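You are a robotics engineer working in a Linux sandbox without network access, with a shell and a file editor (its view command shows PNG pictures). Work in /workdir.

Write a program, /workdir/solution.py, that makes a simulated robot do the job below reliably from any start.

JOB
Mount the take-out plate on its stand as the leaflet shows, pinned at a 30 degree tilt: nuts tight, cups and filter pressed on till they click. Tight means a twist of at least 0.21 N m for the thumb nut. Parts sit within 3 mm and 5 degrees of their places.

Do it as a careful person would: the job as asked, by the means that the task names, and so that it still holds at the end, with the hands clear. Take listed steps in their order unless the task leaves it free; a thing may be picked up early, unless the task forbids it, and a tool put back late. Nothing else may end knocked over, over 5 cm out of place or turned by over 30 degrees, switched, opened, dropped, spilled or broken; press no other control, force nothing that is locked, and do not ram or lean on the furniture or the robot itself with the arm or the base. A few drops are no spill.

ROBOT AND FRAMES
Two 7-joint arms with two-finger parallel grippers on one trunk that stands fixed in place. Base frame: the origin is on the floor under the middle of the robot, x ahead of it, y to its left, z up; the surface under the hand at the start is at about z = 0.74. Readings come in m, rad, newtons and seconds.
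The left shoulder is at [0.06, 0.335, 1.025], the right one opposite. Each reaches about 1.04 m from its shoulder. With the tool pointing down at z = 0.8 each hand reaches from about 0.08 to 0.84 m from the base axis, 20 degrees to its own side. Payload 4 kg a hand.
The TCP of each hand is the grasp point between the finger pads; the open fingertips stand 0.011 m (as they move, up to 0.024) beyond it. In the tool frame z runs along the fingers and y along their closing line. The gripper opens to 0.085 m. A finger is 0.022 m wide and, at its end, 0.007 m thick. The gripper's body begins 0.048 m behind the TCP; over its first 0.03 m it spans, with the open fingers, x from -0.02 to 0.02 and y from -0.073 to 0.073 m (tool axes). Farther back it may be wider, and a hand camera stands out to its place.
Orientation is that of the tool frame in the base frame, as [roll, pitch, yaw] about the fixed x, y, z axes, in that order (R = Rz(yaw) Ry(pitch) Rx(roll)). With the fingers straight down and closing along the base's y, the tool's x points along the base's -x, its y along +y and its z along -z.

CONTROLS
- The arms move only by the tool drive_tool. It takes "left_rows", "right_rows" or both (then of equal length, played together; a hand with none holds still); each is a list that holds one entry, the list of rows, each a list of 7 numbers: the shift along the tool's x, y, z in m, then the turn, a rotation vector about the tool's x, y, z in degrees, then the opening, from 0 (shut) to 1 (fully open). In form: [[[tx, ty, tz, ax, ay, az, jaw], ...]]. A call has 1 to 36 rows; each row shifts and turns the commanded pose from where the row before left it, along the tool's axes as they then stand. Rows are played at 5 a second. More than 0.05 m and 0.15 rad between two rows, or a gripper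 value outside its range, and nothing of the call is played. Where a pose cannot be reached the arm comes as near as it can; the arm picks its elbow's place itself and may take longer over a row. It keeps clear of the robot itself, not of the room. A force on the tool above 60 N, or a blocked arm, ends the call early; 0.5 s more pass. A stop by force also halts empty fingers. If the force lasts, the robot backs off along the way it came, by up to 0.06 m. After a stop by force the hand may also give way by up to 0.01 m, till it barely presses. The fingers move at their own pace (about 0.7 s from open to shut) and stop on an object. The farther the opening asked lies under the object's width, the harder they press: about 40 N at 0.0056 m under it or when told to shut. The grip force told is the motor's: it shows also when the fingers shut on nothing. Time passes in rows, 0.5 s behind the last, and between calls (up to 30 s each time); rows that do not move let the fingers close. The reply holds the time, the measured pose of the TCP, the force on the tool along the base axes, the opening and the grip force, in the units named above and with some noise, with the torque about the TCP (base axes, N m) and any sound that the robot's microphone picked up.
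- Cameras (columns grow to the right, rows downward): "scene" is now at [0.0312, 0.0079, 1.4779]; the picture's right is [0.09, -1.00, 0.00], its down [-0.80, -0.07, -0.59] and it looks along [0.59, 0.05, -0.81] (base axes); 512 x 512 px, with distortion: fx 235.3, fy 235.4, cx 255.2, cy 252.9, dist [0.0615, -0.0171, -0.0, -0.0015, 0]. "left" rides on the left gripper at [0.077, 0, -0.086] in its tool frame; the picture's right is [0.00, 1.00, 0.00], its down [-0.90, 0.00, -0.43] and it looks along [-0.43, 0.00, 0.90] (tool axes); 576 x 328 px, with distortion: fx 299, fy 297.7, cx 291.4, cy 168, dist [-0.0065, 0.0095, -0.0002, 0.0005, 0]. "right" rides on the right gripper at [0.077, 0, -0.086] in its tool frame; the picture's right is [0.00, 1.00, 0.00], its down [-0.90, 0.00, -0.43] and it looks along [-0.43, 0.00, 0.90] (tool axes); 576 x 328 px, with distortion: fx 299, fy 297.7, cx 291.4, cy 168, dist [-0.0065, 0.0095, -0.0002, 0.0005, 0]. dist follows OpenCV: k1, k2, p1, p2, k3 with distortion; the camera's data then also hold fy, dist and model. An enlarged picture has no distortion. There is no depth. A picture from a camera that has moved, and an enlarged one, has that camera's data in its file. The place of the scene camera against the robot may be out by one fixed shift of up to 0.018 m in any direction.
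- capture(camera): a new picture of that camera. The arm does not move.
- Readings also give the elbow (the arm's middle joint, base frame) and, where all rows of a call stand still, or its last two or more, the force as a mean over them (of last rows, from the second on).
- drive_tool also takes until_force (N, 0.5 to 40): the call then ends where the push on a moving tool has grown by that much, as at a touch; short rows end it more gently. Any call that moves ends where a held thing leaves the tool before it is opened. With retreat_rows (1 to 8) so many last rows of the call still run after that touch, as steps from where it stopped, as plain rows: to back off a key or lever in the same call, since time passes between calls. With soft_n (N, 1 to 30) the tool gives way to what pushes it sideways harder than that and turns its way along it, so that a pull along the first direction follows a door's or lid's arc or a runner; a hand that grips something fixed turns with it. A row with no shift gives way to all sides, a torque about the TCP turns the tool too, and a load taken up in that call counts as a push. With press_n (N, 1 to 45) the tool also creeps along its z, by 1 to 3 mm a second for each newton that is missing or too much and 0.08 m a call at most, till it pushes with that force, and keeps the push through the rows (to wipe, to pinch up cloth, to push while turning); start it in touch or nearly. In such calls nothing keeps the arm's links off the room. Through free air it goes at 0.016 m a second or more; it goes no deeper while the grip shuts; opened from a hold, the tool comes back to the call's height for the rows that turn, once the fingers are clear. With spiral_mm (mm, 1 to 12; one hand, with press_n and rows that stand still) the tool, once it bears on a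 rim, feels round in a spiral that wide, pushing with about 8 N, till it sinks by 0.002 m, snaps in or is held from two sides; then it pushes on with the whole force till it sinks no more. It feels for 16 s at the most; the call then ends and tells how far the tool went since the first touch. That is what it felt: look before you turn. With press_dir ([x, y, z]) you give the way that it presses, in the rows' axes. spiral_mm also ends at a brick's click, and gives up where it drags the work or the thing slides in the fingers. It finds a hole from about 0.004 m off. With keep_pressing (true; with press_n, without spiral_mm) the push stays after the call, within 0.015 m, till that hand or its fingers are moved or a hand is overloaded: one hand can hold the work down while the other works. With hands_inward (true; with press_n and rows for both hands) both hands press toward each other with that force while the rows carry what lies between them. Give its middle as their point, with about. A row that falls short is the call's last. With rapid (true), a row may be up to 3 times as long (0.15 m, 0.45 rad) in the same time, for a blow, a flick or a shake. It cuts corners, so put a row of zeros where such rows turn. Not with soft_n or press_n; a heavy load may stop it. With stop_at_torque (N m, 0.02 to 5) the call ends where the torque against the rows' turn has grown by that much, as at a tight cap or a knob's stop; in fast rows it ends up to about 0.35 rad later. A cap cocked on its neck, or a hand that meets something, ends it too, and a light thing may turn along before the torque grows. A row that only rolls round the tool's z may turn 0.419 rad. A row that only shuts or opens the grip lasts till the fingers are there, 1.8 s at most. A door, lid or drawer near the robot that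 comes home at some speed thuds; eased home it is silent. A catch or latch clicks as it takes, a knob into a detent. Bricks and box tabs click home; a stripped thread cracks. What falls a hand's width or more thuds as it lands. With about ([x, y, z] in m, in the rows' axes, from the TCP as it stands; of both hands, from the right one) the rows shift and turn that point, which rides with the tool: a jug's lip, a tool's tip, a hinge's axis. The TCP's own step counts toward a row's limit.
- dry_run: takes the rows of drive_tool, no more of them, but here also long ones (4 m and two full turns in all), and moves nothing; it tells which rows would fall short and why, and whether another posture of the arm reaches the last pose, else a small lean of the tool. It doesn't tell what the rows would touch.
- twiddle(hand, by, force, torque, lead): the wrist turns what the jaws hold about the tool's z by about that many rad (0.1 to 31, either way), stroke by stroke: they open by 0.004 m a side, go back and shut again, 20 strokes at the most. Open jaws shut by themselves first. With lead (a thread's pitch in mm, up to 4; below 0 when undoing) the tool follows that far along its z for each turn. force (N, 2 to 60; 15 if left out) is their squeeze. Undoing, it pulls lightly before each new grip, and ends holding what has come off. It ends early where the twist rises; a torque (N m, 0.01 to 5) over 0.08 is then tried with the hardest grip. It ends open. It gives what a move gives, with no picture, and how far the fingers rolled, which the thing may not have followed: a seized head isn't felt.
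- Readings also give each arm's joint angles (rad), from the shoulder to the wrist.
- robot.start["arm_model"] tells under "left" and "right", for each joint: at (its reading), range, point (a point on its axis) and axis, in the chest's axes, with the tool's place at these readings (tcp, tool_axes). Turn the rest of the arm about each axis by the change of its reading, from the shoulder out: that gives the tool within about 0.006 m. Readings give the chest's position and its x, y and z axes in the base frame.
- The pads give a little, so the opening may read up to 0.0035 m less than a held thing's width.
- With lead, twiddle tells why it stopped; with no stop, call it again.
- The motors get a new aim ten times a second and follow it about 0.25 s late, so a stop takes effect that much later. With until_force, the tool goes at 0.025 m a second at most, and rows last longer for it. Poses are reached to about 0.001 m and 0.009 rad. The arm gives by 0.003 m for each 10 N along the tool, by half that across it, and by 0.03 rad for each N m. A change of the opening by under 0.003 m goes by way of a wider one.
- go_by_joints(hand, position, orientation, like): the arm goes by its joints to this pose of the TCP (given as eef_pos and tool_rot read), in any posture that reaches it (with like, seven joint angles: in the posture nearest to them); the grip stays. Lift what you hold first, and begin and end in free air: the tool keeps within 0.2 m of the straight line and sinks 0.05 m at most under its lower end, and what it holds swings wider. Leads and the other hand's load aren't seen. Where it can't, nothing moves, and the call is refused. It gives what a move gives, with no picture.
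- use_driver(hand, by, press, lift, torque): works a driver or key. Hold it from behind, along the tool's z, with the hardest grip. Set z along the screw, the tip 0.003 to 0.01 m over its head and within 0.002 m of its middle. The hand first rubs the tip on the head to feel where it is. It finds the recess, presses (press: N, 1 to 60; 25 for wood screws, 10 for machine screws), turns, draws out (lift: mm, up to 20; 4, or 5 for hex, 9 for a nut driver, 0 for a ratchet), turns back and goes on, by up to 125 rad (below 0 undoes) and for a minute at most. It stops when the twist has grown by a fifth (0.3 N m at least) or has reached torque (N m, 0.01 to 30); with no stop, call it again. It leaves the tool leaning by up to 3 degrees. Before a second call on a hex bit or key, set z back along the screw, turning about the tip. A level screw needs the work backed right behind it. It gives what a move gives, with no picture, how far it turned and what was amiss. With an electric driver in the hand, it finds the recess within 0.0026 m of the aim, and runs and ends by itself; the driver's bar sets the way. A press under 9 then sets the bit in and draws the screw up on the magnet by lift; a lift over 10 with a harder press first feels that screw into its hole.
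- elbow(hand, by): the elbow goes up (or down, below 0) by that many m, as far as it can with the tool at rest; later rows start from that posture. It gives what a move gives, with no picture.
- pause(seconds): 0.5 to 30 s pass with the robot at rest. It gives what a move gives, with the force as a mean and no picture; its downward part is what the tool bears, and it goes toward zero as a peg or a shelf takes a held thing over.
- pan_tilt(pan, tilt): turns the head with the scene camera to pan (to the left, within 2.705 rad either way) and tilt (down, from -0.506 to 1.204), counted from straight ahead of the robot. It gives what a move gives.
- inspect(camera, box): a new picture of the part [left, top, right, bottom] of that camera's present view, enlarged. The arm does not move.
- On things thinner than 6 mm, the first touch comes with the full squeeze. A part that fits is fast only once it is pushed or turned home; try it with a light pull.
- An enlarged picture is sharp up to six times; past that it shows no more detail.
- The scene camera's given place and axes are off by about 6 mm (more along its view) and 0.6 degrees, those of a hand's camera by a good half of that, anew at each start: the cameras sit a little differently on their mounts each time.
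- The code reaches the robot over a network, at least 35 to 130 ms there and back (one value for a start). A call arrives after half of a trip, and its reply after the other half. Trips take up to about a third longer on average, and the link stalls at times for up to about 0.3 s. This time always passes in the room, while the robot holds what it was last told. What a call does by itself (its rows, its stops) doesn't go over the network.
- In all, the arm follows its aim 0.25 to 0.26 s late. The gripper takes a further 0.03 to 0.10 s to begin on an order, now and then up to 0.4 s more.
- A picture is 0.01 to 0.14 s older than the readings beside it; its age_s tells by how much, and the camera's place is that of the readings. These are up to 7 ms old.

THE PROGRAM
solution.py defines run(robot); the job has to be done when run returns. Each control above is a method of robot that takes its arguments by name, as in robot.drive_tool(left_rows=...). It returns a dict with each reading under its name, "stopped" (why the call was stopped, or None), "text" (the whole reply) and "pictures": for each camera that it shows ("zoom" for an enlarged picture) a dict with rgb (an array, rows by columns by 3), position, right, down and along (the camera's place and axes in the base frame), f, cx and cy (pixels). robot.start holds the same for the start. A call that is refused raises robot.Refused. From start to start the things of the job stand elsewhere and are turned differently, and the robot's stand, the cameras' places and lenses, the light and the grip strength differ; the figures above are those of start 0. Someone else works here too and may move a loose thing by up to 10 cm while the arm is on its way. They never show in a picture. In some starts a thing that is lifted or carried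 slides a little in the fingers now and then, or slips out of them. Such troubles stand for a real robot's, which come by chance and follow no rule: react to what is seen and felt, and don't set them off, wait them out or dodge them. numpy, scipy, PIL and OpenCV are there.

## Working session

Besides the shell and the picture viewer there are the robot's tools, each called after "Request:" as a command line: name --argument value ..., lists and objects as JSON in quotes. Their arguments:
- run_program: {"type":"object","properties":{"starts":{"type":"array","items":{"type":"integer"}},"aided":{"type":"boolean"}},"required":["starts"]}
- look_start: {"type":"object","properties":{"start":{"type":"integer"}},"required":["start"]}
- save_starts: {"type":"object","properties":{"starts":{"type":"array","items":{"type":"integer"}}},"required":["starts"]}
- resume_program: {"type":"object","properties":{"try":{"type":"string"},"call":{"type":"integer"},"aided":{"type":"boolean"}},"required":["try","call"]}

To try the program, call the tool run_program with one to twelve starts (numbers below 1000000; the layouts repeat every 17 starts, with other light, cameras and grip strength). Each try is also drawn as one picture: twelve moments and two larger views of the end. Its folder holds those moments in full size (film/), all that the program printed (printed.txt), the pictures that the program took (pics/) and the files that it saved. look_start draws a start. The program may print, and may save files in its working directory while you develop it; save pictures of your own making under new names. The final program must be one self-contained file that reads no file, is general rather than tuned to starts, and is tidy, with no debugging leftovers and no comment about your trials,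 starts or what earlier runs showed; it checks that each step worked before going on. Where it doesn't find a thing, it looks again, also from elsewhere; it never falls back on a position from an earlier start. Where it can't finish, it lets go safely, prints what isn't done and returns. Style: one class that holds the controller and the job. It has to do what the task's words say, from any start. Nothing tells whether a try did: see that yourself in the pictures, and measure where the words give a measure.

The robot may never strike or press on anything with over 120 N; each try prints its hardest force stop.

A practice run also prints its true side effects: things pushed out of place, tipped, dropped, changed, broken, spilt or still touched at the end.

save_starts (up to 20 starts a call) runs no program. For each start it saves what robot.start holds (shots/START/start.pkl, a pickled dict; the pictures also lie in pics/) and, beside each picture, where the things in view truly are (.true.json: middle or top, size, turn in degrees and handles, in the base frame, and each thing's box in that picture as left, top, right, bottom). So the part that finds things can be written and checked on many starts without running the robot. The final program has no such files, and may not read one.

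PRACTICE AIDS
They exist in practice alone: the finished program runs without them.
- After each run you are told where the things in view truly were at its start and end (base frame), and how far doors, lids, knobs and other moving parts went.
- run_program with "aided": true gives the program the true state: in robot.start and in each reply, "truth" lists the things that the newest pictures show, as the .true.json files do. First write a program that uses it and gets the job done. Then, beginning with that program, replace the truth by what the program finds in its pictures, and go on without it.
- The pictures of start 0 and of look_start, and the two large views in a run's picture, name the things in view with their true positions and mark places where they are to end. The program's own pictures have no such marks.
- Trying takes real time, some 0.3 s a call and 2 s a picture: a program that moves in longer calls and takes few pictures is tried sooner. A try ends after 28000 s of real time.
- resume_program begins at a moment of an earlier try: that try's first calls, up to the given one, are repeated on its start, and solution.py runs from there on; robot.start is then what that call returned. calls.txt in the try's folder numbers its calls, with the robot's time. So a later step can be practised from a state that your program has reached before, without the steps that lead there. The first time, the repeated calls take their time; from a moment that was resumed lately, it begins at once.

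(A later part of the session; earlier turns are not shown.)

Request:
run_program --starts '[200,201,202,203,204,205,206,207,208,209,210,211]' --aided true

```text
start 200: the program ran to its end; ended at 1566 s after 518 calls; force stops 0; side effects: none; picture: runs/033_start200/film.png
truly, at the start (base frame, m): take-out plate middle [0.666, -0.113, 0.763], turned -136.0 degrees; locating dowel middle [0.536, -0.602, 0.757], turned 120.0 degrees; locating dowel middle [0.49, -0.661, 0.757], turned -50.0 degrees; index pin middle [0.31, -0.596, 0.75], turned 125.0 degrees; bellows cup middle [0.791, -0.103, 0.753], turned 42.0 degrees; bellows cup middle [0.893, -0.403, 0.753], turned 56.0 degrees; bellows cup middle [0.773, -0.178, 0.753], turned -60.0 degrees; bellows cup middle [0.865, -0.382, 0.75], turned 40.0 degrees; bellows cup middle [0.672, -0.27, 0.753], turned -43.0 degrees; bellows cup middle [0.775, -0.358, 0.763], turned 38.0 degrees; thumb nut middle [0.204, -0.551, 0.748], turned -70.0 degrees; thumb nut middle [0.071, -0.674, 0.748], turned 123.0 degrees; tilt cradle middle [0.532, -0.459, 0.833], turned to -0.0 degrees (shut 0.0, open 60.0); dowel holder middle [0.325, -0.75, 0.752], turned -135.0 degrees; leaflet middle [0.771, -0.67, 0.873], turned -131.0 degrees
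truly, at the end (base frame, m): take-out plate middle [0.528, -0.456, 0.841], turned -135.0 degrees; locating dowel middle [0.581, -0.407, 0.837], turned -109.0 degrees; locating dowel middle [0.478, -0.51, 0.837], turned 171.0 degrees; index pin middle [0.377, -0.545, 0.807], turned 100.0 degrees; bellows cup middle [0.617, -0.4, 0.871], turned 77.0 degrees; bellows cup middle [0.471, -0.545, 0.871], turned -126.0 degrees; bellows cup middle [0.595, -0.378, 0.853], turned 31.0 degrees; bellows cup middle [0.428, -0.503, 0.836], turned 160.0 degrees; bellows cup middle [0.574, -0.357, 0.836], turned -155.0 degrees; bellows cup middle [0.45, -0.524, 0.853], turned 177.0 degrees; thumb nut middle [0.556, -0.426, 0.846], turned 59.0 degrees; thumb nut middle [0.496, -0.485, 0.846], turned 98.0 degrees; vacuum filter middle [0.522, -0.451, 0.854], turned -96.0 degrees; dowel holder middle [0.325, -0.75, 0.752], turned -135.0 degrees
truly, parts that move: tilt cradle turns from 0 (shut) to 60 (open) degrees: -0 at the start, -0 to 30.2 on the way, 30 at the end
The plate is mounted.

start 201: the program ran to its end; ended at 1687 s after 634 calls; force stops 0; side effects: none; picture: runs/033_start201/film.png
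truly, at the start (base frame, m): take-out plate middle [0.231, 0.601, 0.763], turned -39.0 degrees; locating dowel middle [0.455, 0.363, 0.757], turned -155.0 degrees; bellows cup middle [0.319, 0.831, 0.753], turned 124.0 degrees; bellows cup middle [0.339, 0.621, 0.753], turned 140.0 degrees; bellows cup middle [0.436, 0.828, 0.753], turned -27.0 degrees; bellows cup middle [0.506, 0.653, 0.753], turned 51.0 degrees; thumb nut middle [0.798, 0.102, 0.748], turned 163.0 degrees; thumb nut middle [1.003, 0.203, 0.748], turned 21.0 degrees; tilt cradle middle [0.565, 0.426, 0.833], turned to -0.0 degrees (shut 0.0, open 60.0); cup board middle [0.378, 0.689, 0.749], turned -45.0 degrees; plate rest middle [0.231, 0.601, 0.746], turned -39.0 degrees; leaflet middle [0.696, 0.697, 0.873], turned -36.0 degrees
truly, at the end (base frame, m): take-out plate middle [0.563, 0.421, 0.841], turned 135.0 degrees; locating dowel middle [0.616, 0.371, 0.837], turned -174.0 degrees; index pin middle [0.651, 0.271, 0.807], turned 52.0 degrees; bellows cup middle [0.485, 0.488, 0.853], turned -74.0 degrees; bellows cup middle [0.507, 0.51, 0.871], turned 152.0 degrees; bellows cup middle [0.464, 0.467, 0.836], turned 125.0 degrees; bellows cup middle [0.631, 0.343, 0.853], turned -148.0 degrees; bellows cup middle [0.61, 0.321, 0.836], turned -180.0 degrees; bellows cup middle [0.652, 0.364, 0.871], turned -65.0 degrees; thumb nut middle [0.591, 0.39, 0.846], turned -126.0 degrees; thumb nut middle [0.532, 0.45, 0.846], turned -117.0 degrees; vacuum filter middle [0.558, 0.415, 0.854], turned 128.0 degrees; plate rest middle [0.23, 0.604, 0.746], turned -39.0 degrees; cup board middle [0.378, 0.689, 0.749], turned -45.0 degrees
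truly, parts that move: tilt cradle turns from 0 (shut) to 60 (open) degrees: -0 at the start, -0 to 30.1 on the way, 30 at the end
The plate is mounted.

start 202: the program ran to its end; ended at 1658 s after 443 calls; force stops 0; side effects: none; picture: runs/033_start202/film.png
truly, at the start (base frame, m): take-out plate middle [0.47, 0.32, 0.763], turned -83.0 degrees; locating dowel middle [0.656, -0.228, 0.757], turned 36.0 degrees; locating dowel middle [0.581, -0.331, 0.757], turned 11.0 degrees; index pin middle [0.497, -0.254, 0.75], turned -166.0 degrees; bellows cup middle [0.721, 0.465, 0.753], turned 35.0 degrees; bellows cup middle [0.646, 0.444, 0.753], turned 151.0 degrees; bellows cup middle [0.568, 0.36, 0.753], turned -166.0 degrees; bellows cup middle [0.664, 0.372, 0.763], turned 91.0 degrees; bellows cup middle [0.596, 0.302, 0.763], turned -6.0 degrees; bellows cup middle [0.727, 0.192, 0.753], turned -46.0 degrees; thumb nut middle [0.485, -0.194, 0.748], turned -96.0 degrees; thumb nut middle [0.59, -0.396, 0.748], turned -130.0 degrees; vacuum filter middle [0.471, -0.374, 0.754], turned -176.0 degrees; plate rest middle [0.47, 0.32, 0.746], turned -83.0 degrees; cup board middle [0.655, 0.32, 0.749], turned -90.0 degrees; tilt cradle middle [0.6, 0.002, 0.833], turned to -0.0 degrees (shut 0.0, open 60.0)
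truly, at the end (base frame, m): take-out plate middle [0.596, 0.0, 0.841], turned -90.0 degrees; locating dowel middle [0.598, -0.073, 0.837], turned 44.0 degrees; index pin middle [0.552, -0.169, 0.807], turned 146.0 degrees; bellows cup middle [0.558, -0.103, 0.836], turned -9.0 degrees; bellows cup middle [0.589, -0.103, 0.853], turned 148.0 degrees; bellows cup middle [0.589, 0.103, 0.853], turned 39.0 degrees; bellows cup middle [0.619, 0.103, 0.871], turned 43.0 degrees; bellows cup middle [0.558, 0.103, 0.836], turned -25.0 degrees; bellows cup middle [0.619, -0.103, 0.871], turned -117.0 degrees; thumb nut middle [0.594, 0.042, 0.846], turned -138.0 degrees; thumb nut middle [0.594, -0.042, 0.846], turned -70.0 degrees; vacuum filter middle [0.588, 0.0, 0.854], turned -113.0 degrees
truly, parts that move: tilt cradle turns from 0 (shut) to 60 (open) degrees: -0 at the start, -0 to 30.1 on the way, 30 at the end
The plate is mounted.

start 203: the program ran to its end; ended at 1308 s after 445 calls; force stops 0; side effects: none; picture: runs/033_start203/film.png
truly, at the start (base frame, m): take-out plate middle [0.457, 0.283, 0.763], turned -92.0 degrees; locating dowel middle [0.576, -0.299, 0.757], turned -2.0 degrees; locating dowel middle [0.646, -0.254, 0.757], turned -153.0 degrees; index pin middle [0.53, -0.211, 0.75], turned 151.0 degrees; bellows cup middle [0.693, 0.445, 0.753], turned -61.0 degrees; bellows cup middle [0.88, 0.382, 0.753], turned -119.0 degrees; bellows cup middle [0.586, 0.269, 0.763], turned -77.0 degrees; bellows cup middle [0.588, 0.342, 0.763], turned 18.0 degrees; bellows cup middle [0.599, 0.21, 0.763], turned -77.0 degrees; bellows cup middle [0.707, 0.223, 0.75], turned 111.0 degrees; thumb nut middle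 [0.568, -0.373, 0.748], turned -180.0 degrees; thumb nut middle [0.6, -0.423, 0.748], turned -117.0 degrees; vacuum filter middle [0.487, -0.417, 0.754], turned 49.0 degrees; tilt cradle middle [0.6, 0.002, 0.833], turned to -0.0 degrees (shut 0.0, open 60.0); plate rest middle [0.457, 0.283, 0.746], turned -92.0 degrees; cup board middle [0.615, 0.276, 0.749], turned -77.0 degrees
truly, at the end (base frame, m): take-out plate middle [0.596, 0.0, 0.841], turned -90.0 degrees; locating dowel middle [0.598, -0.073, 0.837], turned 177.0 degrees; index pin middle [0.552, -0.169, 0.807], turned 6.0 degrees; bellows cup middle [0.558, -0.103, 0.836], turned -101.0 degrees; bellows cup middle [0.619, -0.103, 0.871], turned 118.0 degrees; bellows cup middle [0.619, 0.103, 0.871], turned 144.0 degrees; bellows cup middle [0.588, 0.103, 0.853], turned -113.0 degrees; bellows cup middle [0.558, 0.103, 0.836], turned -118.0 degrees; bellows cup middle [0.589, -0.102, 0.853], turned -9.0 degrees; thumb nut middle [0.594, 0.042, 0.846], turned -120.0 degrees; thumb nut middle [0.594, -0.042, 0.846], turned -80.0 degrees; vacuum filter middle [0.588, 0.0, 0.854], turned 134.0 degrees
truly, parts that move: tilt cradle turns from 0 (shut) to 60 (open) degrees: -0 at the start, -0 to 30.1 on the way, 30 at the end
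The plate is mounted.

start 204: the program ran to its end; ended at 2205 s after 830 calls; force stops 1, the hardest at 60 N; side effects: none; picture: runs/033_start204/film.png
truly, at the start (base frame, m): take-out plate middle [0.491, 0.375, 0.763], turned 102.0 degrees; locating dowel middle [0.439, -0.393, 0.757], turned 22.0 degrees; locating dowel middle [0.72, -0.21, 0.757], turned -126.0 degrees; index pin middle [0.507, -0.297, 0.75], turned 154.0 degrees; bellows cup middle [0.623, 0.387, 0.763], turned -90.0 degrees; bellows cup middle [0.734, 0.405, 0.75], turned 96.0 degrees; bellows cup middle [0.655, 0.307, 0.763], turned 101.0 degrees; bellows cup middle [0.808, 0.243, 0.753], turned 85.0 degrees; bellows cup middle [0.602, 0.225, 0.75], turned 9.0 degrees; bellows cup middle [0.693, 0.19, 0.753], turned 159.0 degrees; thumb nut middle [0.614, -0.265, 0.748], turned 172.0 degrees; thumb nut middle [0.726, -0.449, 0.748], turned -11.0 degrees; vacuum filter middle [0.541, -0.426, 0.754], turned -138.0 degrees; tilt cradle middle [0.6, 0.002, 0.833], turned to -0.0 degrees (shut 0.0, open 60.0); plate rest middle [0.504, 0.343, 0.746], turned -90.0 degrees
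truly, at the end (base frame, m): take-out plate middle [0.596, 0.0, 0.841], turned 90.0 degrees; locating dowel middle [0.598, -0.073, 0.837], turned -73.0 degrees; index pin middle [0.552, -0.169, 0.807], turned 7.0 degrees; bellows cup middle [0.588, 0.103, 0.853], turned -180.0 degrees; bellows cup middle [0.558, -0.103, 0.836], turned 109.0 degrees; bellows cup middle [0.558, 0.103, 0.836], turned -5.0 degrees; bellows cup middle [0.619, -0.103, 0.871], turned 25.0 degrees; bellows cup middle [0.589, -0.103, 0.853], turned -9.0 degrees; bellows cup middle [0.619, 0.103, 0.871], turned 74.0 degrees; thumb nut middle [0.594, -0.042, 0.846], turned 125.0 degrees; thumb nut middle [0.594, 0.042, 0.846], turned 50.0 degrees; vacuum filter middle [0.588, 0.0, 0.854], turned 6.0 degrees
truly, parts that move: tilt cradle turns from 0 (shut) to 60 (open) degrees: -0 at the start, -0 to 30.1 on the way, 30 at the end
The plate is mounted.

start 205: the program ran to its end; ended at 1227 s after 422 calls; force stops 0; side effects: none; picture: runs/033_start205/film.png
truly, at the start (base frame, m): take-out plate middle [0.393, 0.389, 0.762], turned 91.0 degrees; locating dowel middle [0.678, -0.211, 0.757], turned -74.0 degrees; locating dowel middle [0.538, -0.253, 0.757], turned 62.0 degrees; index pin middle [0.435, -0.26, 0.75], turned -174.0 degrees; bellows cup middle [0.61, 0.477, 0.753], turned 99.0 degrees; bellows cup middle [0.673, 0.427, 0.753], turned 40.0 degrees; bellows cup middle [0.52, 0.375, 0.753], turned -139.0 degrees; bellows cup middle [0.689, 0.354, 0.753], turned 176.0 degrees; bellows cup middle [0.517, 0.284, 0.753], turned 125.0 degrees; bellows cup middle [0.635, 0.26, 0.763], turned -90.0 degrees; thumb nut middle [0.482, -0.392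, 0.748], turned -78.0 degrees; thumb nut middle [0.597, -0.477, 0.748], turned 10.0 degrees; vacuum filter middle [0.447, -0.445, 0.754], turned -91.0 degrees; tilt cradle middle [0.55, 0.002, 0.833], turned to -0.0 degrees (shut 0.0, open 60.0); plate rest middle [0.435, 0.33, 0.746], turned -90.0 degrees; cup board middle [0.605, 0.32, 0.749], turned -90.0 degrees
truly, at the end (base frame, m): take-out plate middle [0.546, -0.001, 0.841], turned 90.0 degrees; locating dowel middle [0.548, -0.073, 0.837], turned 132.0 degrees; index pin middle [0.502, -0.169, 0.807], turned 146.0 degrees; bellows cup middle [0.569, 0.102, 0.871], turned 112.0 degrees; bellows cup middle [0.538, -0.104, 0.854], turned 43.0 degrees; bellows cup middle [0.538, 0.102, 0.853], turned 128.0 degrees; bellows cup middle [0.508, -0.104, 0.836], turned 160.0 degrees; bellows cup middle [0.508, 0.102, 0.836], turned 24.0 degrees; bellows cup middle [0.569, -0.104, 0.871], turned -89.0 degrees; thumb nut middle [0.544, 0.042, 0.846], turned -6.0 degrees; thumb nut middle [0.544, -0.042, 0.846], turned 82.0 degrees; vacuum filter middle [0.538, -0.001, 0.854], turned -1.0 degrees
truly, parts that move: tilt cradle turns from 0 (shut) to 60 (open) degrees: -0 at the start, -0 to 30.1 on the way, 30 at the end
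The plate is mounted.

start 206: the program ran to its end; ended at 1251 s after 434 calls; force stops 0; side effects: none; picture: runs/033_start206/film.png
truly, at the start (base frame, m): take-out plate middle [0.607, -0.17, 0.763], turned -134.0 degrees; locating dowel middle [0.128, -0.828, 0.757], turned 57.0 degrees; locating dowel middle [0.29, -0.888, 0.757], turned -179.0 degrees; index pin middle [0.319, -0.603, 0.75], turned 145.0 degrees; bellows cup middle [0.783, -0.13, 0.753], turned 14.0 degrees; bellows cup middle [0.797, -0.285, 0.763], turned 154.0 degrees; bellows cup middle [0.699, -0.428, 0.753], turned 52.0 degrees; bellows cup middle [0.823, -0.499, 0.753], turned 87.0 degrees; bellows cup middle [0.664, -0.454, 0.753], turned -15.0 degrees; bellows cup middle [0.726, -0.393, 0.763], turned 36.0 degrees; thumb nut middle [0.385, -0.743, 0.748], turned 145.0 degrees; thumb nut middle [0.205, -0.821, 0.748], turned -90.0 degrees; vacuum filter middle [0.149, -0.603, 0.754], turned -122.0 degrees; dowel holder middle [0.29, -0.785, 0.752], turned -135.0 degrees; plate rest middle [0.607, -0.17, 0.746], turned -134.0 degrees; tilt cradle middle [0.496, -0.494, 0.833], turned to -0.0 degrees (shut 0.0, open 60.0)
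truly, at the end (base frame, m): take-out plate middle [0.492, -0.492, 0.841], turned -135.0 degrees; locating dowel middle [0.442, -0.545, 0.837], turned -48.0 degrees; index pin middle [0.342, -0.581, 0.807], turned 99.0 degrees; bellows cup middle [0.436, -0.581, 0.871], turned -149.0 degrees; bellows cup middle [0.393, -0.538, 0.836], turned -118.0 degrees; bellows cup middle [0.582, -0.435, 0.871], turned 65.0 degrees; bellows cup middle [0.414, -0.559, 0.853], turned -14.0 degrees; bellows cup middle [0.538, -0.392, 0.836], turned -74.0 degrees; bellows cup middle [0.56, -0.414, 0.853], turned -155.0 degrees; thumb nut middle [0.52, -0.461, 0.846], turned -130.0 degrees; thumb nut middle [0.461, -0.52, 0.846], turned 55.0 degrees; vacuum filter middle [0.487, -0.486, 0.854], turned -47.0 degrees; dowel holder middle [0.29, -0.785, 0.752], turned -135.0 degrees
truly, parts that move: tilt cradle turns from 0 (shut) to 60 (open) degrees: -0 at the start, -0 to 30.1 on the way, 30 at the end
The plate is mounted.

start 207: the program ran to its end; ended at 491 s after 224 calls; force stops 0; side effects: none; picture: runs/033_start207/film.png
truly, at the start (base frame, m): take-out plate middle [0.38, 0.374, 0.763], turned -100.0 degrees; locating dowel middle [0.493, -0.359, 0.757], turned 63.0 degrees; locating dowel middle [0.607, -0.209, 0.757], turned -7.0 degrees; index pin middle [0.338, -0.241, 0.75], turned -157.0 degrees; bellows cup middle [0.479, 0.405, 0.753], turned -20.0 degrees; bellows cup middle [0.567, 0.432, 0.753], turned -91.0 degrees; bellows cup middle [0.53, 0.301, 0.763], turned 8.0 degrees; bellows cup middle [0.679, 0.328, 0.753], turned -169.0 degrees; bellows cup middle [0.432, 0.207, 0.753], turned 90.0 degrees; bellows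 cup middle [0.732, 0.272, 0.753], turned 52.0 degrees; thumb nut middle [0.504, -0.243, 0.748], turned -177.0 degrees; thumb nut middle [0.404, -0.443, 0.748], turned 21.0 degrees; vacuum filter middle [0.319, -0.412, 0.754], turned -132.0 degrees; tilt cradle middle [0.5, 0.002, 0.833], turned to -0.0 degrees (shut 0.0, open 60.0); cup board middle [0.555, 0.32, 0.749], turned -90.0 degrees; plate rest middle [0.38, 0.374, 0.746], turned -100.0 degrees
truly, at the end (base frame, m): take-out plate middle [0.386, 0.208, 0.764], turned -97.0 degrees; locating dowel middle [0.493, -0.359, 0.757], turned 63.0 degrees; locating dowel middle [0.607, -0.209, 0.757], turned -7.0 degrees; index pin middle [0.452, -0.169, 0.807], turned 21.0 degrees; bellows cup middle [0.479, 0.405, 0.753], turned -20.0 degrees; bellows cup middle [0.567, 0.432, 0.753], turned -91.0 degrees; bellows cup middle [0.53, 0.301, 0.763], turned 8.0 degrees; bellows cup middle [0.679, 0.328, 0.753], turned -169.0 degrees; bellows cup middle [0.434, 0.208, 0.753], turned 98.0 degrees; bellows cup middle [0.732, 0.272, 0.753], turned 52.0 degrees; thumb nut middle [0.504, -0.243, 0.748], turned -177.0 degrees; thumb nut middle [0.404, -0.443, 0.748], turned 21.0 degrees; vacuum filter middle [0.319, -0.412, 0.754], turned -132.0 degrees
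truly, parts that move: tilt cradle turns from 0 (shut) to 60 (open) degrees: -0 at the start, -0 to 30 on the way, 30 at the end
The job is not done: the fingers met something on their way. Parts not fitted: plate, left thumb nut, right thumb nut, left dowel, right dowel, filter, middle left cup, front left cup, rear left cup, middle right cup, front right cup, rear right cup.

start 208: the program ran to its end; ended at 1219 s after 437 calls; force stops 0; side effects: none; picture: runs/033_start208/film.png
truly, at the start (base frame, m): take-out plate middle [0.359, 0.328, 0.763], turned -93.0 degrees; locating dowel middle [0.644, -0.245, 0.757], turned -136.0 degrees; locating dowel middle [0.402, -0.21, 0.757], turned 129.0 degrees; index pin middle [0.439, -0.222, 0.75], turned -171.0 degrees; bellows cup middle [0.54, 0.427, 0.763], turned -102.0 degrees; bellows cup middle [0.719, 0.416, 0.753], turned 23.0 degrees; bellows cup middle [0.552, 0.323, 0.763], turned -130.0 degrees; bellows cup middle [0.606, 0.335, 0.763], turned -84.0 degrees; bellows cup middle [0.487, 0.299, 0.763], turned 151.0 degrees; bellows cup middle [0.595, 0.22, 0.753], turned 157.0 degrees; thumb nut middle [0.56, -0.135, 0.748], turned -102.0 degrees; thumb nut middle [0.584, -0.405, 0.748], turned -92.0 degrees; vacuum filter middle [0.477, -0.399, 0.754], turned 8.0 degrees; tilt cradle middle [0.5, 0.052, 0.833], turned to -0.0 degrees (shut 0.0, open 60.0); plate rest middle [0.377, 0.338, 0.746], turned -95.0 degrees; cup board middle [0.557, 0.362, 0.749], turned -102.0 degrees
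truly, at the end (base frame, m): take-out plate middle [0.496, 0.051, 0.841], turned -90.0 degrees; locating dowel middle [0.498, -0.023, 0.837], turned 77.0 degrees; locating dowel middle [0.498, 0.124, 0.837], turned -153.0 degrees; index pin middle [0.452, -0.119, 0.807], turned 145.0 degrees; bellows cup middle [0.489, -0.052, 0.853], turned 150.0 degrees; bellows cup middle [0.519, -0.052, 0.871], turned -70.0 degrees; bellows cup middle [0.519, 0.154, 0.871], turned 136.0 degrees; bellows cup middle [0.458, 0.154, 0.836], turned -155.0 degrees; bellows cup middle [0.489, 0.154, 0.853], turned 54.0 degrees; bellows cup middle [0.458, -0.052, 0.836], turned 111.0 degrees; thumb nut middle [0.494, 0.092, 0.846], turned 16.0 degrees; thumb nut middle [0.494, 0.008, 0.846], turned 7.0 degrees; vacuum filter middle [0.488, 0.051, 0.854], turned 98.0 degrees
truly, parts that move: tilt cradle turns from 0 (shut) to 60 (open) degrees: -0 at the start, -0 to 30.2 on the way, 30 at the end
The plate is mounted.

start 209: the program ran to its end; ended at 1786 s after 510 calls; force stops 0; side effects: none; picture: runs/033_start209/film.png
truly, at the start (base frame, m): take-out plate middle [0.16, 0.605, 0.763], turned -21.0 degrees; locating dowel middle [0.477, 0.295, 0.757], turned 136.0 degrees; index pin middle [0.658, 0.286, 0.75], turned -91.0 degrees; bellows cup middle [0.256, 0.69, 0.753], turned 143.0 degrees; bellows cup middle [0.248, 0.858, 0.753], turned 30.0 degrees; bellows cup middle [0.308, 0.635, 0.753], turned -170.0 degrees; bellows cup middle [0.335, 0.738, 0.763], turned 92.0 degrees; bellows cup middle [0.361, 0.555, 0.753], turned -71.0 degrees; bellows cup middle [0.526, 0.711, 0.753], turned 172.0 degrees; thumb nut middle [0.693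, 0.206, 0.748], turned 26.0 degrees; thumb nut middle [0.918, 0.232, 0.748], turned 151.0 degrees; vacuum filter middle [0.744, 0.098, 0.754], turned -161.0 degrees; cup board middle [0.343, 0.725, 0.749], turned -45.0 degrees; plate rest middle [0.168, 0.623, 0.746], turned -35.0 degrees
truly, at the end (base frame, m): take-out plate middle [0.528, 0.457, 0.841], turned -45.0 degrees; locating dowel middle [0.581, 0.407, 0.837], turned -134.0 degrees; index pin middle [0.616, 0.306, 0.807], turned -170.0 degrees; bellows cup middle [0.449, 0.524, 0.853], turned 40.0 degrees; bellows cup middle [0.574, 0.357, 0.836], turned 171.0 degrees; bellows cup middle [0.428, 0.503, 0.836], turned -142.0 degrees; bellows cup middle [0.595, 0.379, 0.853], turned -32.0 degrees; bellows cup middle [0.471, 0.546, 0.871], turned 152.0 degrees; bellows cup middle [0.617, 0.4, 0.871], turned 103.0 degrees; thumb nut middle [0.556, 0.426, 0.846], turned -32.0 degrees; thumb nut middle [0.496, 0.485, 0.846], turned 28.0 degrees; vacuum filter middle [0.522, 0.451, 0.854], turned 27.0 degrees; plate rest middle [0.168, 0.623, 0.746], turned -35.0 degrees; cup board middle [0.343, 0.725, 0.749], turned -45.0 degrees
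truly, parts that move: tilt cradle turns from 0 (shut) to 60 (open) degrees: -0 at the start, -0 to 30.1 on the way, 30 at the end
The plate is mounted.

start 210: the program ran to its end; ended at 1202 s after 427 calls; force stops 0; side effects: none; picture: runs/033_start210/film.png
truly, at the start (base frame, m): take-out plate middle [0.38, 0.34, 0.763], turned -87.0 degrees; locating dowel middle [0.387, -0.218, 0.757], turned 124.0 degrees; locating dowel middle [0.658, -0.24, 0.757], turned 23.0 degrees; index pin middle [0.512, -0.24, 0.75], turned 171.0 degrees; bellows cup middle [0.496, 0.373, 0.763], turned 29.0 degrees; bellows cup middle [0.536, 0.445, 0.753], turned 129.0 degrees; bellows cup middle [0.523, 0.308, 0.763], turned -89.0 degrees; bellows cup middle [0.676, 0.37, 0.753], turned -161.0 degrees; bellows cup middle [0.524, 0.248, 0.763], turned -89.0 degrees; bellows cup middle [0.648, 0.316, 0.753], turned 45.0 degrees; thumb nut middle [0.567, -0.205, 0.748], turned 21.0 degrees; thumb nut middle [0.49, -0.358, 0.748], turned -118.0 degrees; vacuum filter middle [0.351, -0.376, 0.754], turned 161.0 degrees; tilt cradle middle [0.5, 0.002, 0.833], turned to -0.0 degrees (shut 0.0, open 60.0); cup board middle [0.553, 0.309, 0.749], turned -89.0 degrees; plate rest middle [0.38, 0.34, 0.746], turned -87.0 degrees
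truly, at the end (base frame, m): take-out plate middle [0.496, -0.001, 0.841], turned -90.0 degrees; locating dowel middle [0.498, -0.073, 0.837], turned 120.0 degrees; index pin middle [0.452, -0.169, 0.807], turned 144.0 degrees; bellows cup middle [0.489, 0.103, 0.854], turned -60.0 degrees; bellows cup middle [0.458, -0.104, 0.836], turned 56.0 degrees; bellows cup middle [0.458, 0.102, 0.836], turned -156.0 degrees; bellows cup middle [0.519, -0.104, 0.871], turned 68.0 degrees; bellows cup middle [0.519, 0.102, 0.871], turned -116.0 degrees; bellows cup middle [0.489, -0.104, 0.853], turned 48.0 degrees; thumb nut middle [0.494, 0.042, 0.846], turned 79.0 degrees; thumb nut middle [0.494, -0.042, 0.846], turned -36.0 degrees; vacuum filter middle [0.488, -0.001, 0.854], turned -135.0 degrees
truly, parts that move: tilt cradle turns from 0 (shut) to 60 (open) degrees: -0 at the start, -0 to 30.1 on the way, 30 at the end
The plate is mounted.

start 211: the program ran to its end; ended at 1453 s after 543 calls; force stops 0; side effects: none; picture: runs/033_start211/film.png
truly, at the start (base frame, m): take-out plate middle [0.475, 0.448, 0.763], turned -98.0 degrees; locating dowel middle [0.618, -0.146, 0.757], turned 175.0 degrees; locating dowel middle [0.806, -0.238, 0.757], turned 119.0 degrees; index pin middle [0.464, -0.097, 0.75], turned -160.0 degrees; bellows cup middle [0.634, 0.565, 0.753], turned -130.0 degrees; bellows cup middle [0.839, 0.464, 0.753], turned -60.0 degrees; bellows cup middle [0.592, 0.402, 0.763], turned 152.0 degrees; bellows cup middle [0.758, 0.439, 0.75], turned 73.0 degrees; bellows cup middle [0.629, 0.364, 0.763], turned 43.0 degrees; bellows cup middle [0.744, 0.348, 0.753], turned -56.0 degrees; thumb nut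 middle [0.558, -0.097, 0.748], turned 144.0 degrees; thumb nut middle [0.574, -0.241, 0.748], turned -3.0 degrees; vacuum filter middle [0.573, -0.312, 0.754], turned 4.0 degrees; plate rest middle [0.475, 0.448, 0.746], turned -98.0 degrees; tilt cradle middle [0.6, 0.102, 0.833], turned to -0.0 degrees (shut 0.0, open 60.0); cup board middle [0.638, 0.393, 0.749], turned -83.0 degrees
truly, at the end (base frame, m): take-out plate middle [0.596, 0.1, 0.841], turned 90.0 degrees; locating dowel middle [0.598, 0.173, 0.837], turned -121.0 degrees; locating dowel middle [0.598, 0.027, 0.837], turned 63.0 degrees; index pin middle [0.552, -0.069, 0.807], turned 7.0 degrees; bellows cup middle [0.619, -0.003, 0.871], turned 150.0 degrees; bellows cup middle [0.558, -0.003, 0.836], turned 108.0 degrees; bellows cup middle [0.589, 0.203, 0.853], turned 90.0 degrees; bellows cup middle [0.589, -0.003, 0.853], turned 124.0 degrees; bellows cup middle [0.558, 0.203, 0.836], turned 70.0 degrees; bellows cup middle [0.619, 0.203, 0.871], turned 170.0 degrees; thumb nut middle [0.594, 0.058, 0.846], turned -4.0 degrees; thumb nut middle [0.594, 0.142, 0.846], turned 42.0 degrees; vacuum filter middle [0.588, 0.1, 0.854], turned 67.0 degrees
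truly, parts that move: tilt cradle turns from 0 (shut) to 60 (open) degrees: -0 at the start, -0 to 30.2 on the way, 30 at the end
The plate is mounted.
```

```bash
cd /workdir; ./an.sh 033 | uniq -f 3 | grep -v " again \| hold \| END \| LOST " | cut -c1-170; cat lg.sh; ./lg.sh 033_start207 0 2000 all | cut -c1-220 | tail -70
```

```text
== 033_start200 The plate is mounted.
  #369 1273s ! drive_tool the cup slipped out of the fingers S [-39.8 220.4 115.1]
  #518 1566s FINAL 30.0 pin 1.4/93 pla 1.6/30 nut 0.8/30 nut 0.3/30 dow 0.8/30 dow 1.1/30 fil 0.9/30 cup 1.3/30 cup 1.0/29 cup 1.0/30 cup 1.2/30 cup 0.5/29 cup 1.4/30
== 033_start201 The plate is mounted.
  #146 314s ! drive_tool the thumb nut slipped out of the fingers S [-70.4 -278.9 89.8]
  #214 472s ! go_by_joints the thumb nut slipped out of the fingers S [-105.7 84.5 105.4]
  #215 474s ! drive_tool the thumb nut slipped out of the fingers S [-45.4 42.7 176.]
  #634 1687s FINAL 30.0 pin 1.4/93 pla 0.7/30 nut 0.8/30 nut 0.3/30 dow 0.9/30 dow 0.9/30 fil 0.9/30 cup 1.0/30 cup 0.5/30 cup 0.5/30 cup 0.5/30 cup 1.0/30 cup 0.8/30
== 033_start202 The plate is mounted.
  #443 1658s FINAL 30.0 pin 0.8/93 pla 0.5/30 nut 0.3/30 nut 0.3/30 dow 0.8/30 dow 0.8/30 fil 0.6/30 cup 0.4/30 cup 0.5/30 cup 0.2/28 cup 0.4/30 cup 0.5/30 cup 0.2/30
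== 033_start203 The plate is mounted.
  #445 1308s FINAL 30.0 pin 0.8/93 pla 0.5/30 nut 0.3/30 nut 0.3/30 dow 1.3/30 dow 0.8/30 fil 0.6/30 cup 0.9/30 cup 0.5/30 cup 0.2/30 cup 1.1/30 cup 0.5/30 cup 0.2/29
== 033_start204 The plate is mounted.
  #120 264s ! drive_tool the thumb nut slipped out of the fingers S [-117.2 -200.4 69.5]
  #305 1025s ! drive_tool the dowel slipped out of the fingers S [-50.1 -71.6 179.9]
  #328 1076s Setback: the fingers did not close on the part.
  #492 1478s ! drive_tool the filter slipped out of the fingers S [-60.3 -425.9 92.]
  #682 1883s Setback: the cup sits askew in the fingers.
  #726 1981s Setback: the cup is no longer where it was.
  #761 2060s ! drive_tool the cup slipped out of the fingers S [-119.4 -47.8 100.4]
  #830 2205s FINAL 30.0 pin 0.8/93 pla 0.5/30 nut 0.3/30 nut 0.3/30 dow 0.8/30 dow 0.8/30 fil 0.6/30 cup 0.9/30 cup 0.5/30 cup 0.2/30 cup 0.4/30 cup 0.5/30 cup 0.2/30
== 033_start205 The plate is mounted.
  #422 1227s FINAL 30.0 pin 0.8/93 pla 1.1/30 nut 0.3/30 nut 0.3/30 dow 0.8/30 dow 0.8/30 fil 1.2/30 cup 1.3/30 cup 1.1/29 cup 1.0/30 cup 1.4/30 cup 1.1/29 cup 1.0/30
== 033_start206 The plate is mounted.
  #434 1251s FINAL 30.0 pin 0.8/93 pla 0.7/30 nut 0.3/30 nut 0.3/30 dow 145.8/30 dow 0.9/30 fil 0.9/30 cup 0.5/30 cup 1.0/32 cup 1.0/30 cup 1.0/30 cup 0.5/30 cup 0.5/30
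== 033_start207 , right thumb nut, left dowel, right dowel, filter, middle left cup, front left cup, rear left cup, middle right cup, front right cup, rear right cup.
  #87 200s ! drive_tool the plate slipped out of the fingers S [-120.6 121.6 69.8]
  #103 236s Setback: the fingers met something on their way.
  #224 491s FINAL 30.0 pin 0.8/92 pla 247.8/2 nut 301.5/0 nut 223.8/0 dow 312.7/0 dow 191.7/0 fil 456.6/0 cup 155.3/0 cup 136.0/0 cup 179.3/0 cup 331.4/0 cup 322.8/0 cup 
== 033_start208 The plate is mounted.
  #437 1219s FINAL 30.0 pin 0.8/93 pla 1.1/30 nut 0.3/30 nut 0.3/30 dow 1.3/30 dow 0.8/30 fil 1.2/30 cup 1.1/30 cup 1.1/30 cup 1.0/30 cup 1.1/30 cup 1.1/31 cup 1.0/28
== 033_start209 The plate is mounted.
  #315 1407s Setback: the filter is no longer where it was.
  #510 1786s FINAL 30.0 pin 0.7/93 pla 0.7/30 nut 0.3/30 nut 0.8/30 dow 146.5/30 dow 0.8/30 fil 0.9/30 cup 1.0/30 cup 0.5/29 cup 0.5/30 cup 0.5/30 cup 1.0/29 cup 1.0/30
== 033_start210 The plate is mounted.
  #427 1202s FINAL 30.0 pin 0.8/93 pla 1.1/30 nut 0.3/30 nut 0.3/30 dow 0.8/30 dow 0.8/30 fil 1.2/30 cup 0.7/29 cup 1.1/30 cup 1.0/31 cup 1.1/30 cup 1.1/32 cup 1.0/29
== 033_start211 The plate is mounted.
  #182 540s ! drive_tool the thumb nut slipped out of the fingers S [-51.9 -42.1 165.6]
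  #394 1179s ! drive_tool the cup slipped out of the fingers S [29.8 268.2 105.5]
  #543 1453s FINAL 30.0 pin 0.8/93 pla 0.5/30 nut 0.3/30 nut 0.3/30 dow 0.8/30 dow 0.8/30 fil 0.6/30 cup 0.4/30 cup 0.5/30 cup 0.2/30 cup 0.4/30 cup 0.5/28 cup 0.2/30
#!/bin/bash
# lg.sh run from to [all]
f=$(ls -d /workdir/runs/*$1 | tail -1)/log.txt
awk -v a=$2 -v b=$3 '{n=substr($1,2)+0} n>=a && n<=b' $f | if [ -z "$4" ]; then grep -v "s   \. "; else cat; fi | sed -e "s/.\(left\|right\) joints allow[^]]*].//" -e "s/.stops so far: [0-9]*.//" -e 's/the force on the tool changed.*/FORCE/' -e 's/; the commanded pose.*//' -e 's/  */ /g' -e 's/\[ /[/g' -e 's/ \]/]/g' -e 's/np.float64//g' -e 's/ (\(left\|right\) hand)//' | cut -c1-190
#162 355s . go_by r [335.7 263.3 894.6] F [0.1 -0.2 0.3] gap 63.9 
#163 356s . drive r [335.7 263.3 894.6] F [0.1 0.4 -0.5] gap 85.2 
#165 361s . go_by r [425.4 203.2 910.1] F [-0.1 0.4 0.8] gap 85.2 
#166 361s examine plate S [-115.4 207.5 23.7] tilt 2.2 score 0.91 err [-1. -0.3 -0.3] truetilt 2 
#166 361s plan right final [16.7 18.2] lean 0 part in tool [0. -0. 20.3]
#167 362s . drive r [425.4 203.3 910.] F [-0.1 -0.3 -0.7] gap 64.0 
#168 365s . go_by r [403.7 188. 912.] F [-0.2 0.7 1.1] gap 64.0 
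#169 368s . go_by r [382.1 207.8 833.] F [-0.9 -0.5 0.6] gap 64.0 
#170 368s again plate S [-115. 206.7 23.7] tilt 2.2 score 1.14 moved [0.5 -0.8 -0. -0.1 0. 0.] err [-0.6 -1.1 -0.3] truetilt 2 priorerr [-1. -0.3 -0.3] 
#171 370s . drive r [384.3 207.2 802.5] F [-0.2 -0.7 -0.2] gap 64.0 
#172 372s . drive r [385.5 207.5 783.3] F [-0.5 -0.3 2.] gap 64.3 {'until_force': 6} ['stopped in row 8: FORCE
#172 372s Setback: the fingers met something on their way.
#173 373s . drive r [381.9 206.8 843.] F [1. 0.3 -0.6] gap 64.0 
#174 376s . go_by r [371.6 160.9 908.3] F [-0.6 -0.3 -0.2] gap 64.0 
#175 377s . drive r [371.6 160.9 908.4] F [-1.2 -0.4 -0.9] gap 85.0 
#177 387s . go_by r [366.5 242.6 910.] F [0.4 1.1 0.5] gap 85.0 
#178 387s examine plate S [-115. 207.5 23.5] tilt 2.1 score 0.97 err [-0.6 -0.3 -0.5] truetilt 2 
#178 387s plan right final [16.6 17.] lean 0 part in tool [0. -0. 20.3]
#179 389s . drive r [366.6 242.7 910.1] F [0. 0.1 -0.1] gap 64.0 
#180 394s . go_by r [391.5 199.3 976.8] F [-0.9 -0.5 -0.3] gap 64.0 
#181 401s . go_by r [382.8 207.9 832.9] F [0.2 0.2 -0.1] gap 64.0 
#182 401s again plate S [-114.8 207.3 23.5] tilt 2.1 score 1.17 moved [0.2 -0.2 -0. 0. 0. 0.] err [-0.4 -0.5 -0.5] truetilt 2 priorerr [-0.6 -0.3 -0.5] 
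#183 402s . drive r [383.8 206.8 802.3] F [0.4 -0.3 0.2] gap 64.0 
#184 404s . drive r [385.4 207.9 782.8] F [-1.9 -0.5 0.5] gap 64.0 {'until_force': 6} ['stopped in row 8: FORCE
#184 404s Setback: the fingers met something on their way.
#185 406s . drive r [382.1 207.2 843.2] F [-0.5 0.1 0.1] gap 64.0 
#186 408s . go_by r [371. 163. 907.7] F [1. 0.5 0.2] gap 64.0 
#187 409s . drive r [371.1 163. 907.8] F [-0.6 -0.3 -0.4] gap 85.3 
#189 416s . go_by r [369.9 251.1 908.1] F [0.2 -1.1 -0.8] gap 85.3 
#190 416s examine plate S [-114.8 207.3 23.7] tilt 1.6 score 0.92 err [-0.5 -0.5 -0.3] truetilt 2 
#190 416s plan right final [16.3 17.7] lean 0 part in tool [0. -0. 20.3]
#191 418s . drive r [369.9 251.1 908.] F [-1.2 0.5 1.3] gap 64.2 
#192 420s . go_by r [383.9 207. 832.6] F [-0.1 0.9 0.] gap 64.2 
#193 420s again plate S [-114.7 207.4 23.7] tilt 1.6 score 1.08 moved [-0. -0.1 -0. 0.1 0. 0.2] err [-0.4 -0.4 -0.3] truetilt 2 priorerr [-0.5 -0.5 -0.3] 
#194 422s . drive r [384. 207.5 803.3] F [-0.5 0.5 0.7] gap 64.2 
#195 424s . drive r [385. 207.9 783.1] F [-1. -0.3 2.] gap 64.2 {'until_force': 6} ['stopped in row 8: FORCE
#195 424s Setback: the fingers met something on their way.
#196 425s . drive r [382.7 206.7 844.3] F [-0.2 0.3 0.3] gap 64.2 
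#197 429s . go_by r [352.8 223.4 910.1] F [0.7 -0.3 -0.2] gap 64.2 
#198 430s . drive r [352.7 223.4 910.] F [0.3 -0.2 0.2] gap 85.1 
#200 438s . go_by r [205.9 66.7 966.5] F [-0.4 -0.2 0.1] gap 85.1 
#201 444s . go_by r [404. 129.9 894.6] F [0.1 0.3 -0.7] gap 85.1 
#202 444s examine plate S [-114.8 207.4 23.3] tilt 2.0 score 1.01 err [-0.5 -0.3 -0.7] truetilt 2 
#202 444s plan right final [16.3 17.4] lean 0 part in tool [0. -0. 20.3]
#203 445s . drive r [404.2 130.5 894.5] F [0.2 -0.4 0.3] gap 64.1 
#204 447s . go_by r [382.9 100.4 1040.9] F [0.2 0.4 0.] gap 64.1 
#205 449s . go_by r [382.9 207.5 832.5] F [-0.8 -0.5 0.1] gap 64.1 
#206 449s again plate S [-114.6 207.4 23.3] tilt 2.1 score 1.15 moved [0.2 0.1 -0. 0.3 0. 0.1] err [-0.3 -0.3 -0.7] truetilt 2 priorerr [-0.5 -0.3 -0.7] 
#207 450s . drive r [385.6 207.1 802.8] F [0.2 1. -0.3] gap 64.1 
#208 453s . drive r [385.1 208.3 783.5] F [-1.7 -1.1 0.9] gap 64.1 {'until_force': 6} ['stopped in row 8: FORCE
#208 453s Setback: the fingers met something on their way.
#209 454s . drive r [382.7 207.4 843.4] F [-0.4 -0.5 1.1] gap 64.1 
#210 460s . go_by r [414. 177.3 908.] F [-0.3 0. -0.4] gap 64.1 
#211 461s . drive r [413.9 177.4 908.] F [0.6 0.4 -0.4] gap 85.3 
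#213 469s . go_by r [350.5 227.8 909.6] F [0.6 -0.2 0.] gap 85.3 
#214 469s examine plate S [-114.9 207.4 22.9] tilt 2.3 score 0.87 err [-0.5 -0.4 -1.1] truetilt 2 
#214 469s plan left final [15. 13.3] lean 0 part in tool [0. -0. 20.3]
#215 474s . go_by r [277.7 -304.4 1140.] F [0.1 -0.4 0.4] gap 85.3 
#216 478s . go_by r [189.8 -670.3 1140.1] F [-0.2 -0.4 0.6] gap 85.3 
#217 479s . drive l [189.5 669.9 1139.9] F [-0.5 0. -0.5] gap 64.3 
#218 482s . go_by l [381.9 207.3 832.] F [-0.1 -0.1 0.5] gap 64.3 
#219 482s again plate S [-114.3 207.9 22.9] tilt 2.4 score 1.14 moved [0.5 0.6 0. 0.5 0. -0.] err [0.1 0.1 -1.1] truetilt 2 priorerr [-0.5 -0.4 -1.1] 
#220 484s . drive l [384.4 207.4 802.3] F [0.1 -0.2 0.8] gap 64.3 
#221 486s . drive l [385.4 207.8 783.3] F [-1.2 0.5 1.8] gap 64.3 {'until_force': 6} ['stopped in row 7: FORCE
#221 486s Setback: the fingers met something on their way.
#222 487s . drive l [383.2 208.5 843.3] F [-0.1 -0.5 0.5] gap 64.3 
#222 487s STEP 8 park [] real 277 cpu 20
#223 491s . go_by l [189.3 670.2 1139.7] F [-0.1 0.4 0.5] gap 64.3 
#224 491s FINAL 30.0 pin 0.8/92 pla 247.8/2 nut 301.5/0 nut 223.8/0 dow 312.7/0 dow 191.7/0 fil 456.6/0 cup 155.3/0 cup 136.0/0 cup 179.3/0 cup 331.4/0 cup 322.8/0 cup 343.3/0
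#224 491s END real 279 cpu 20
```

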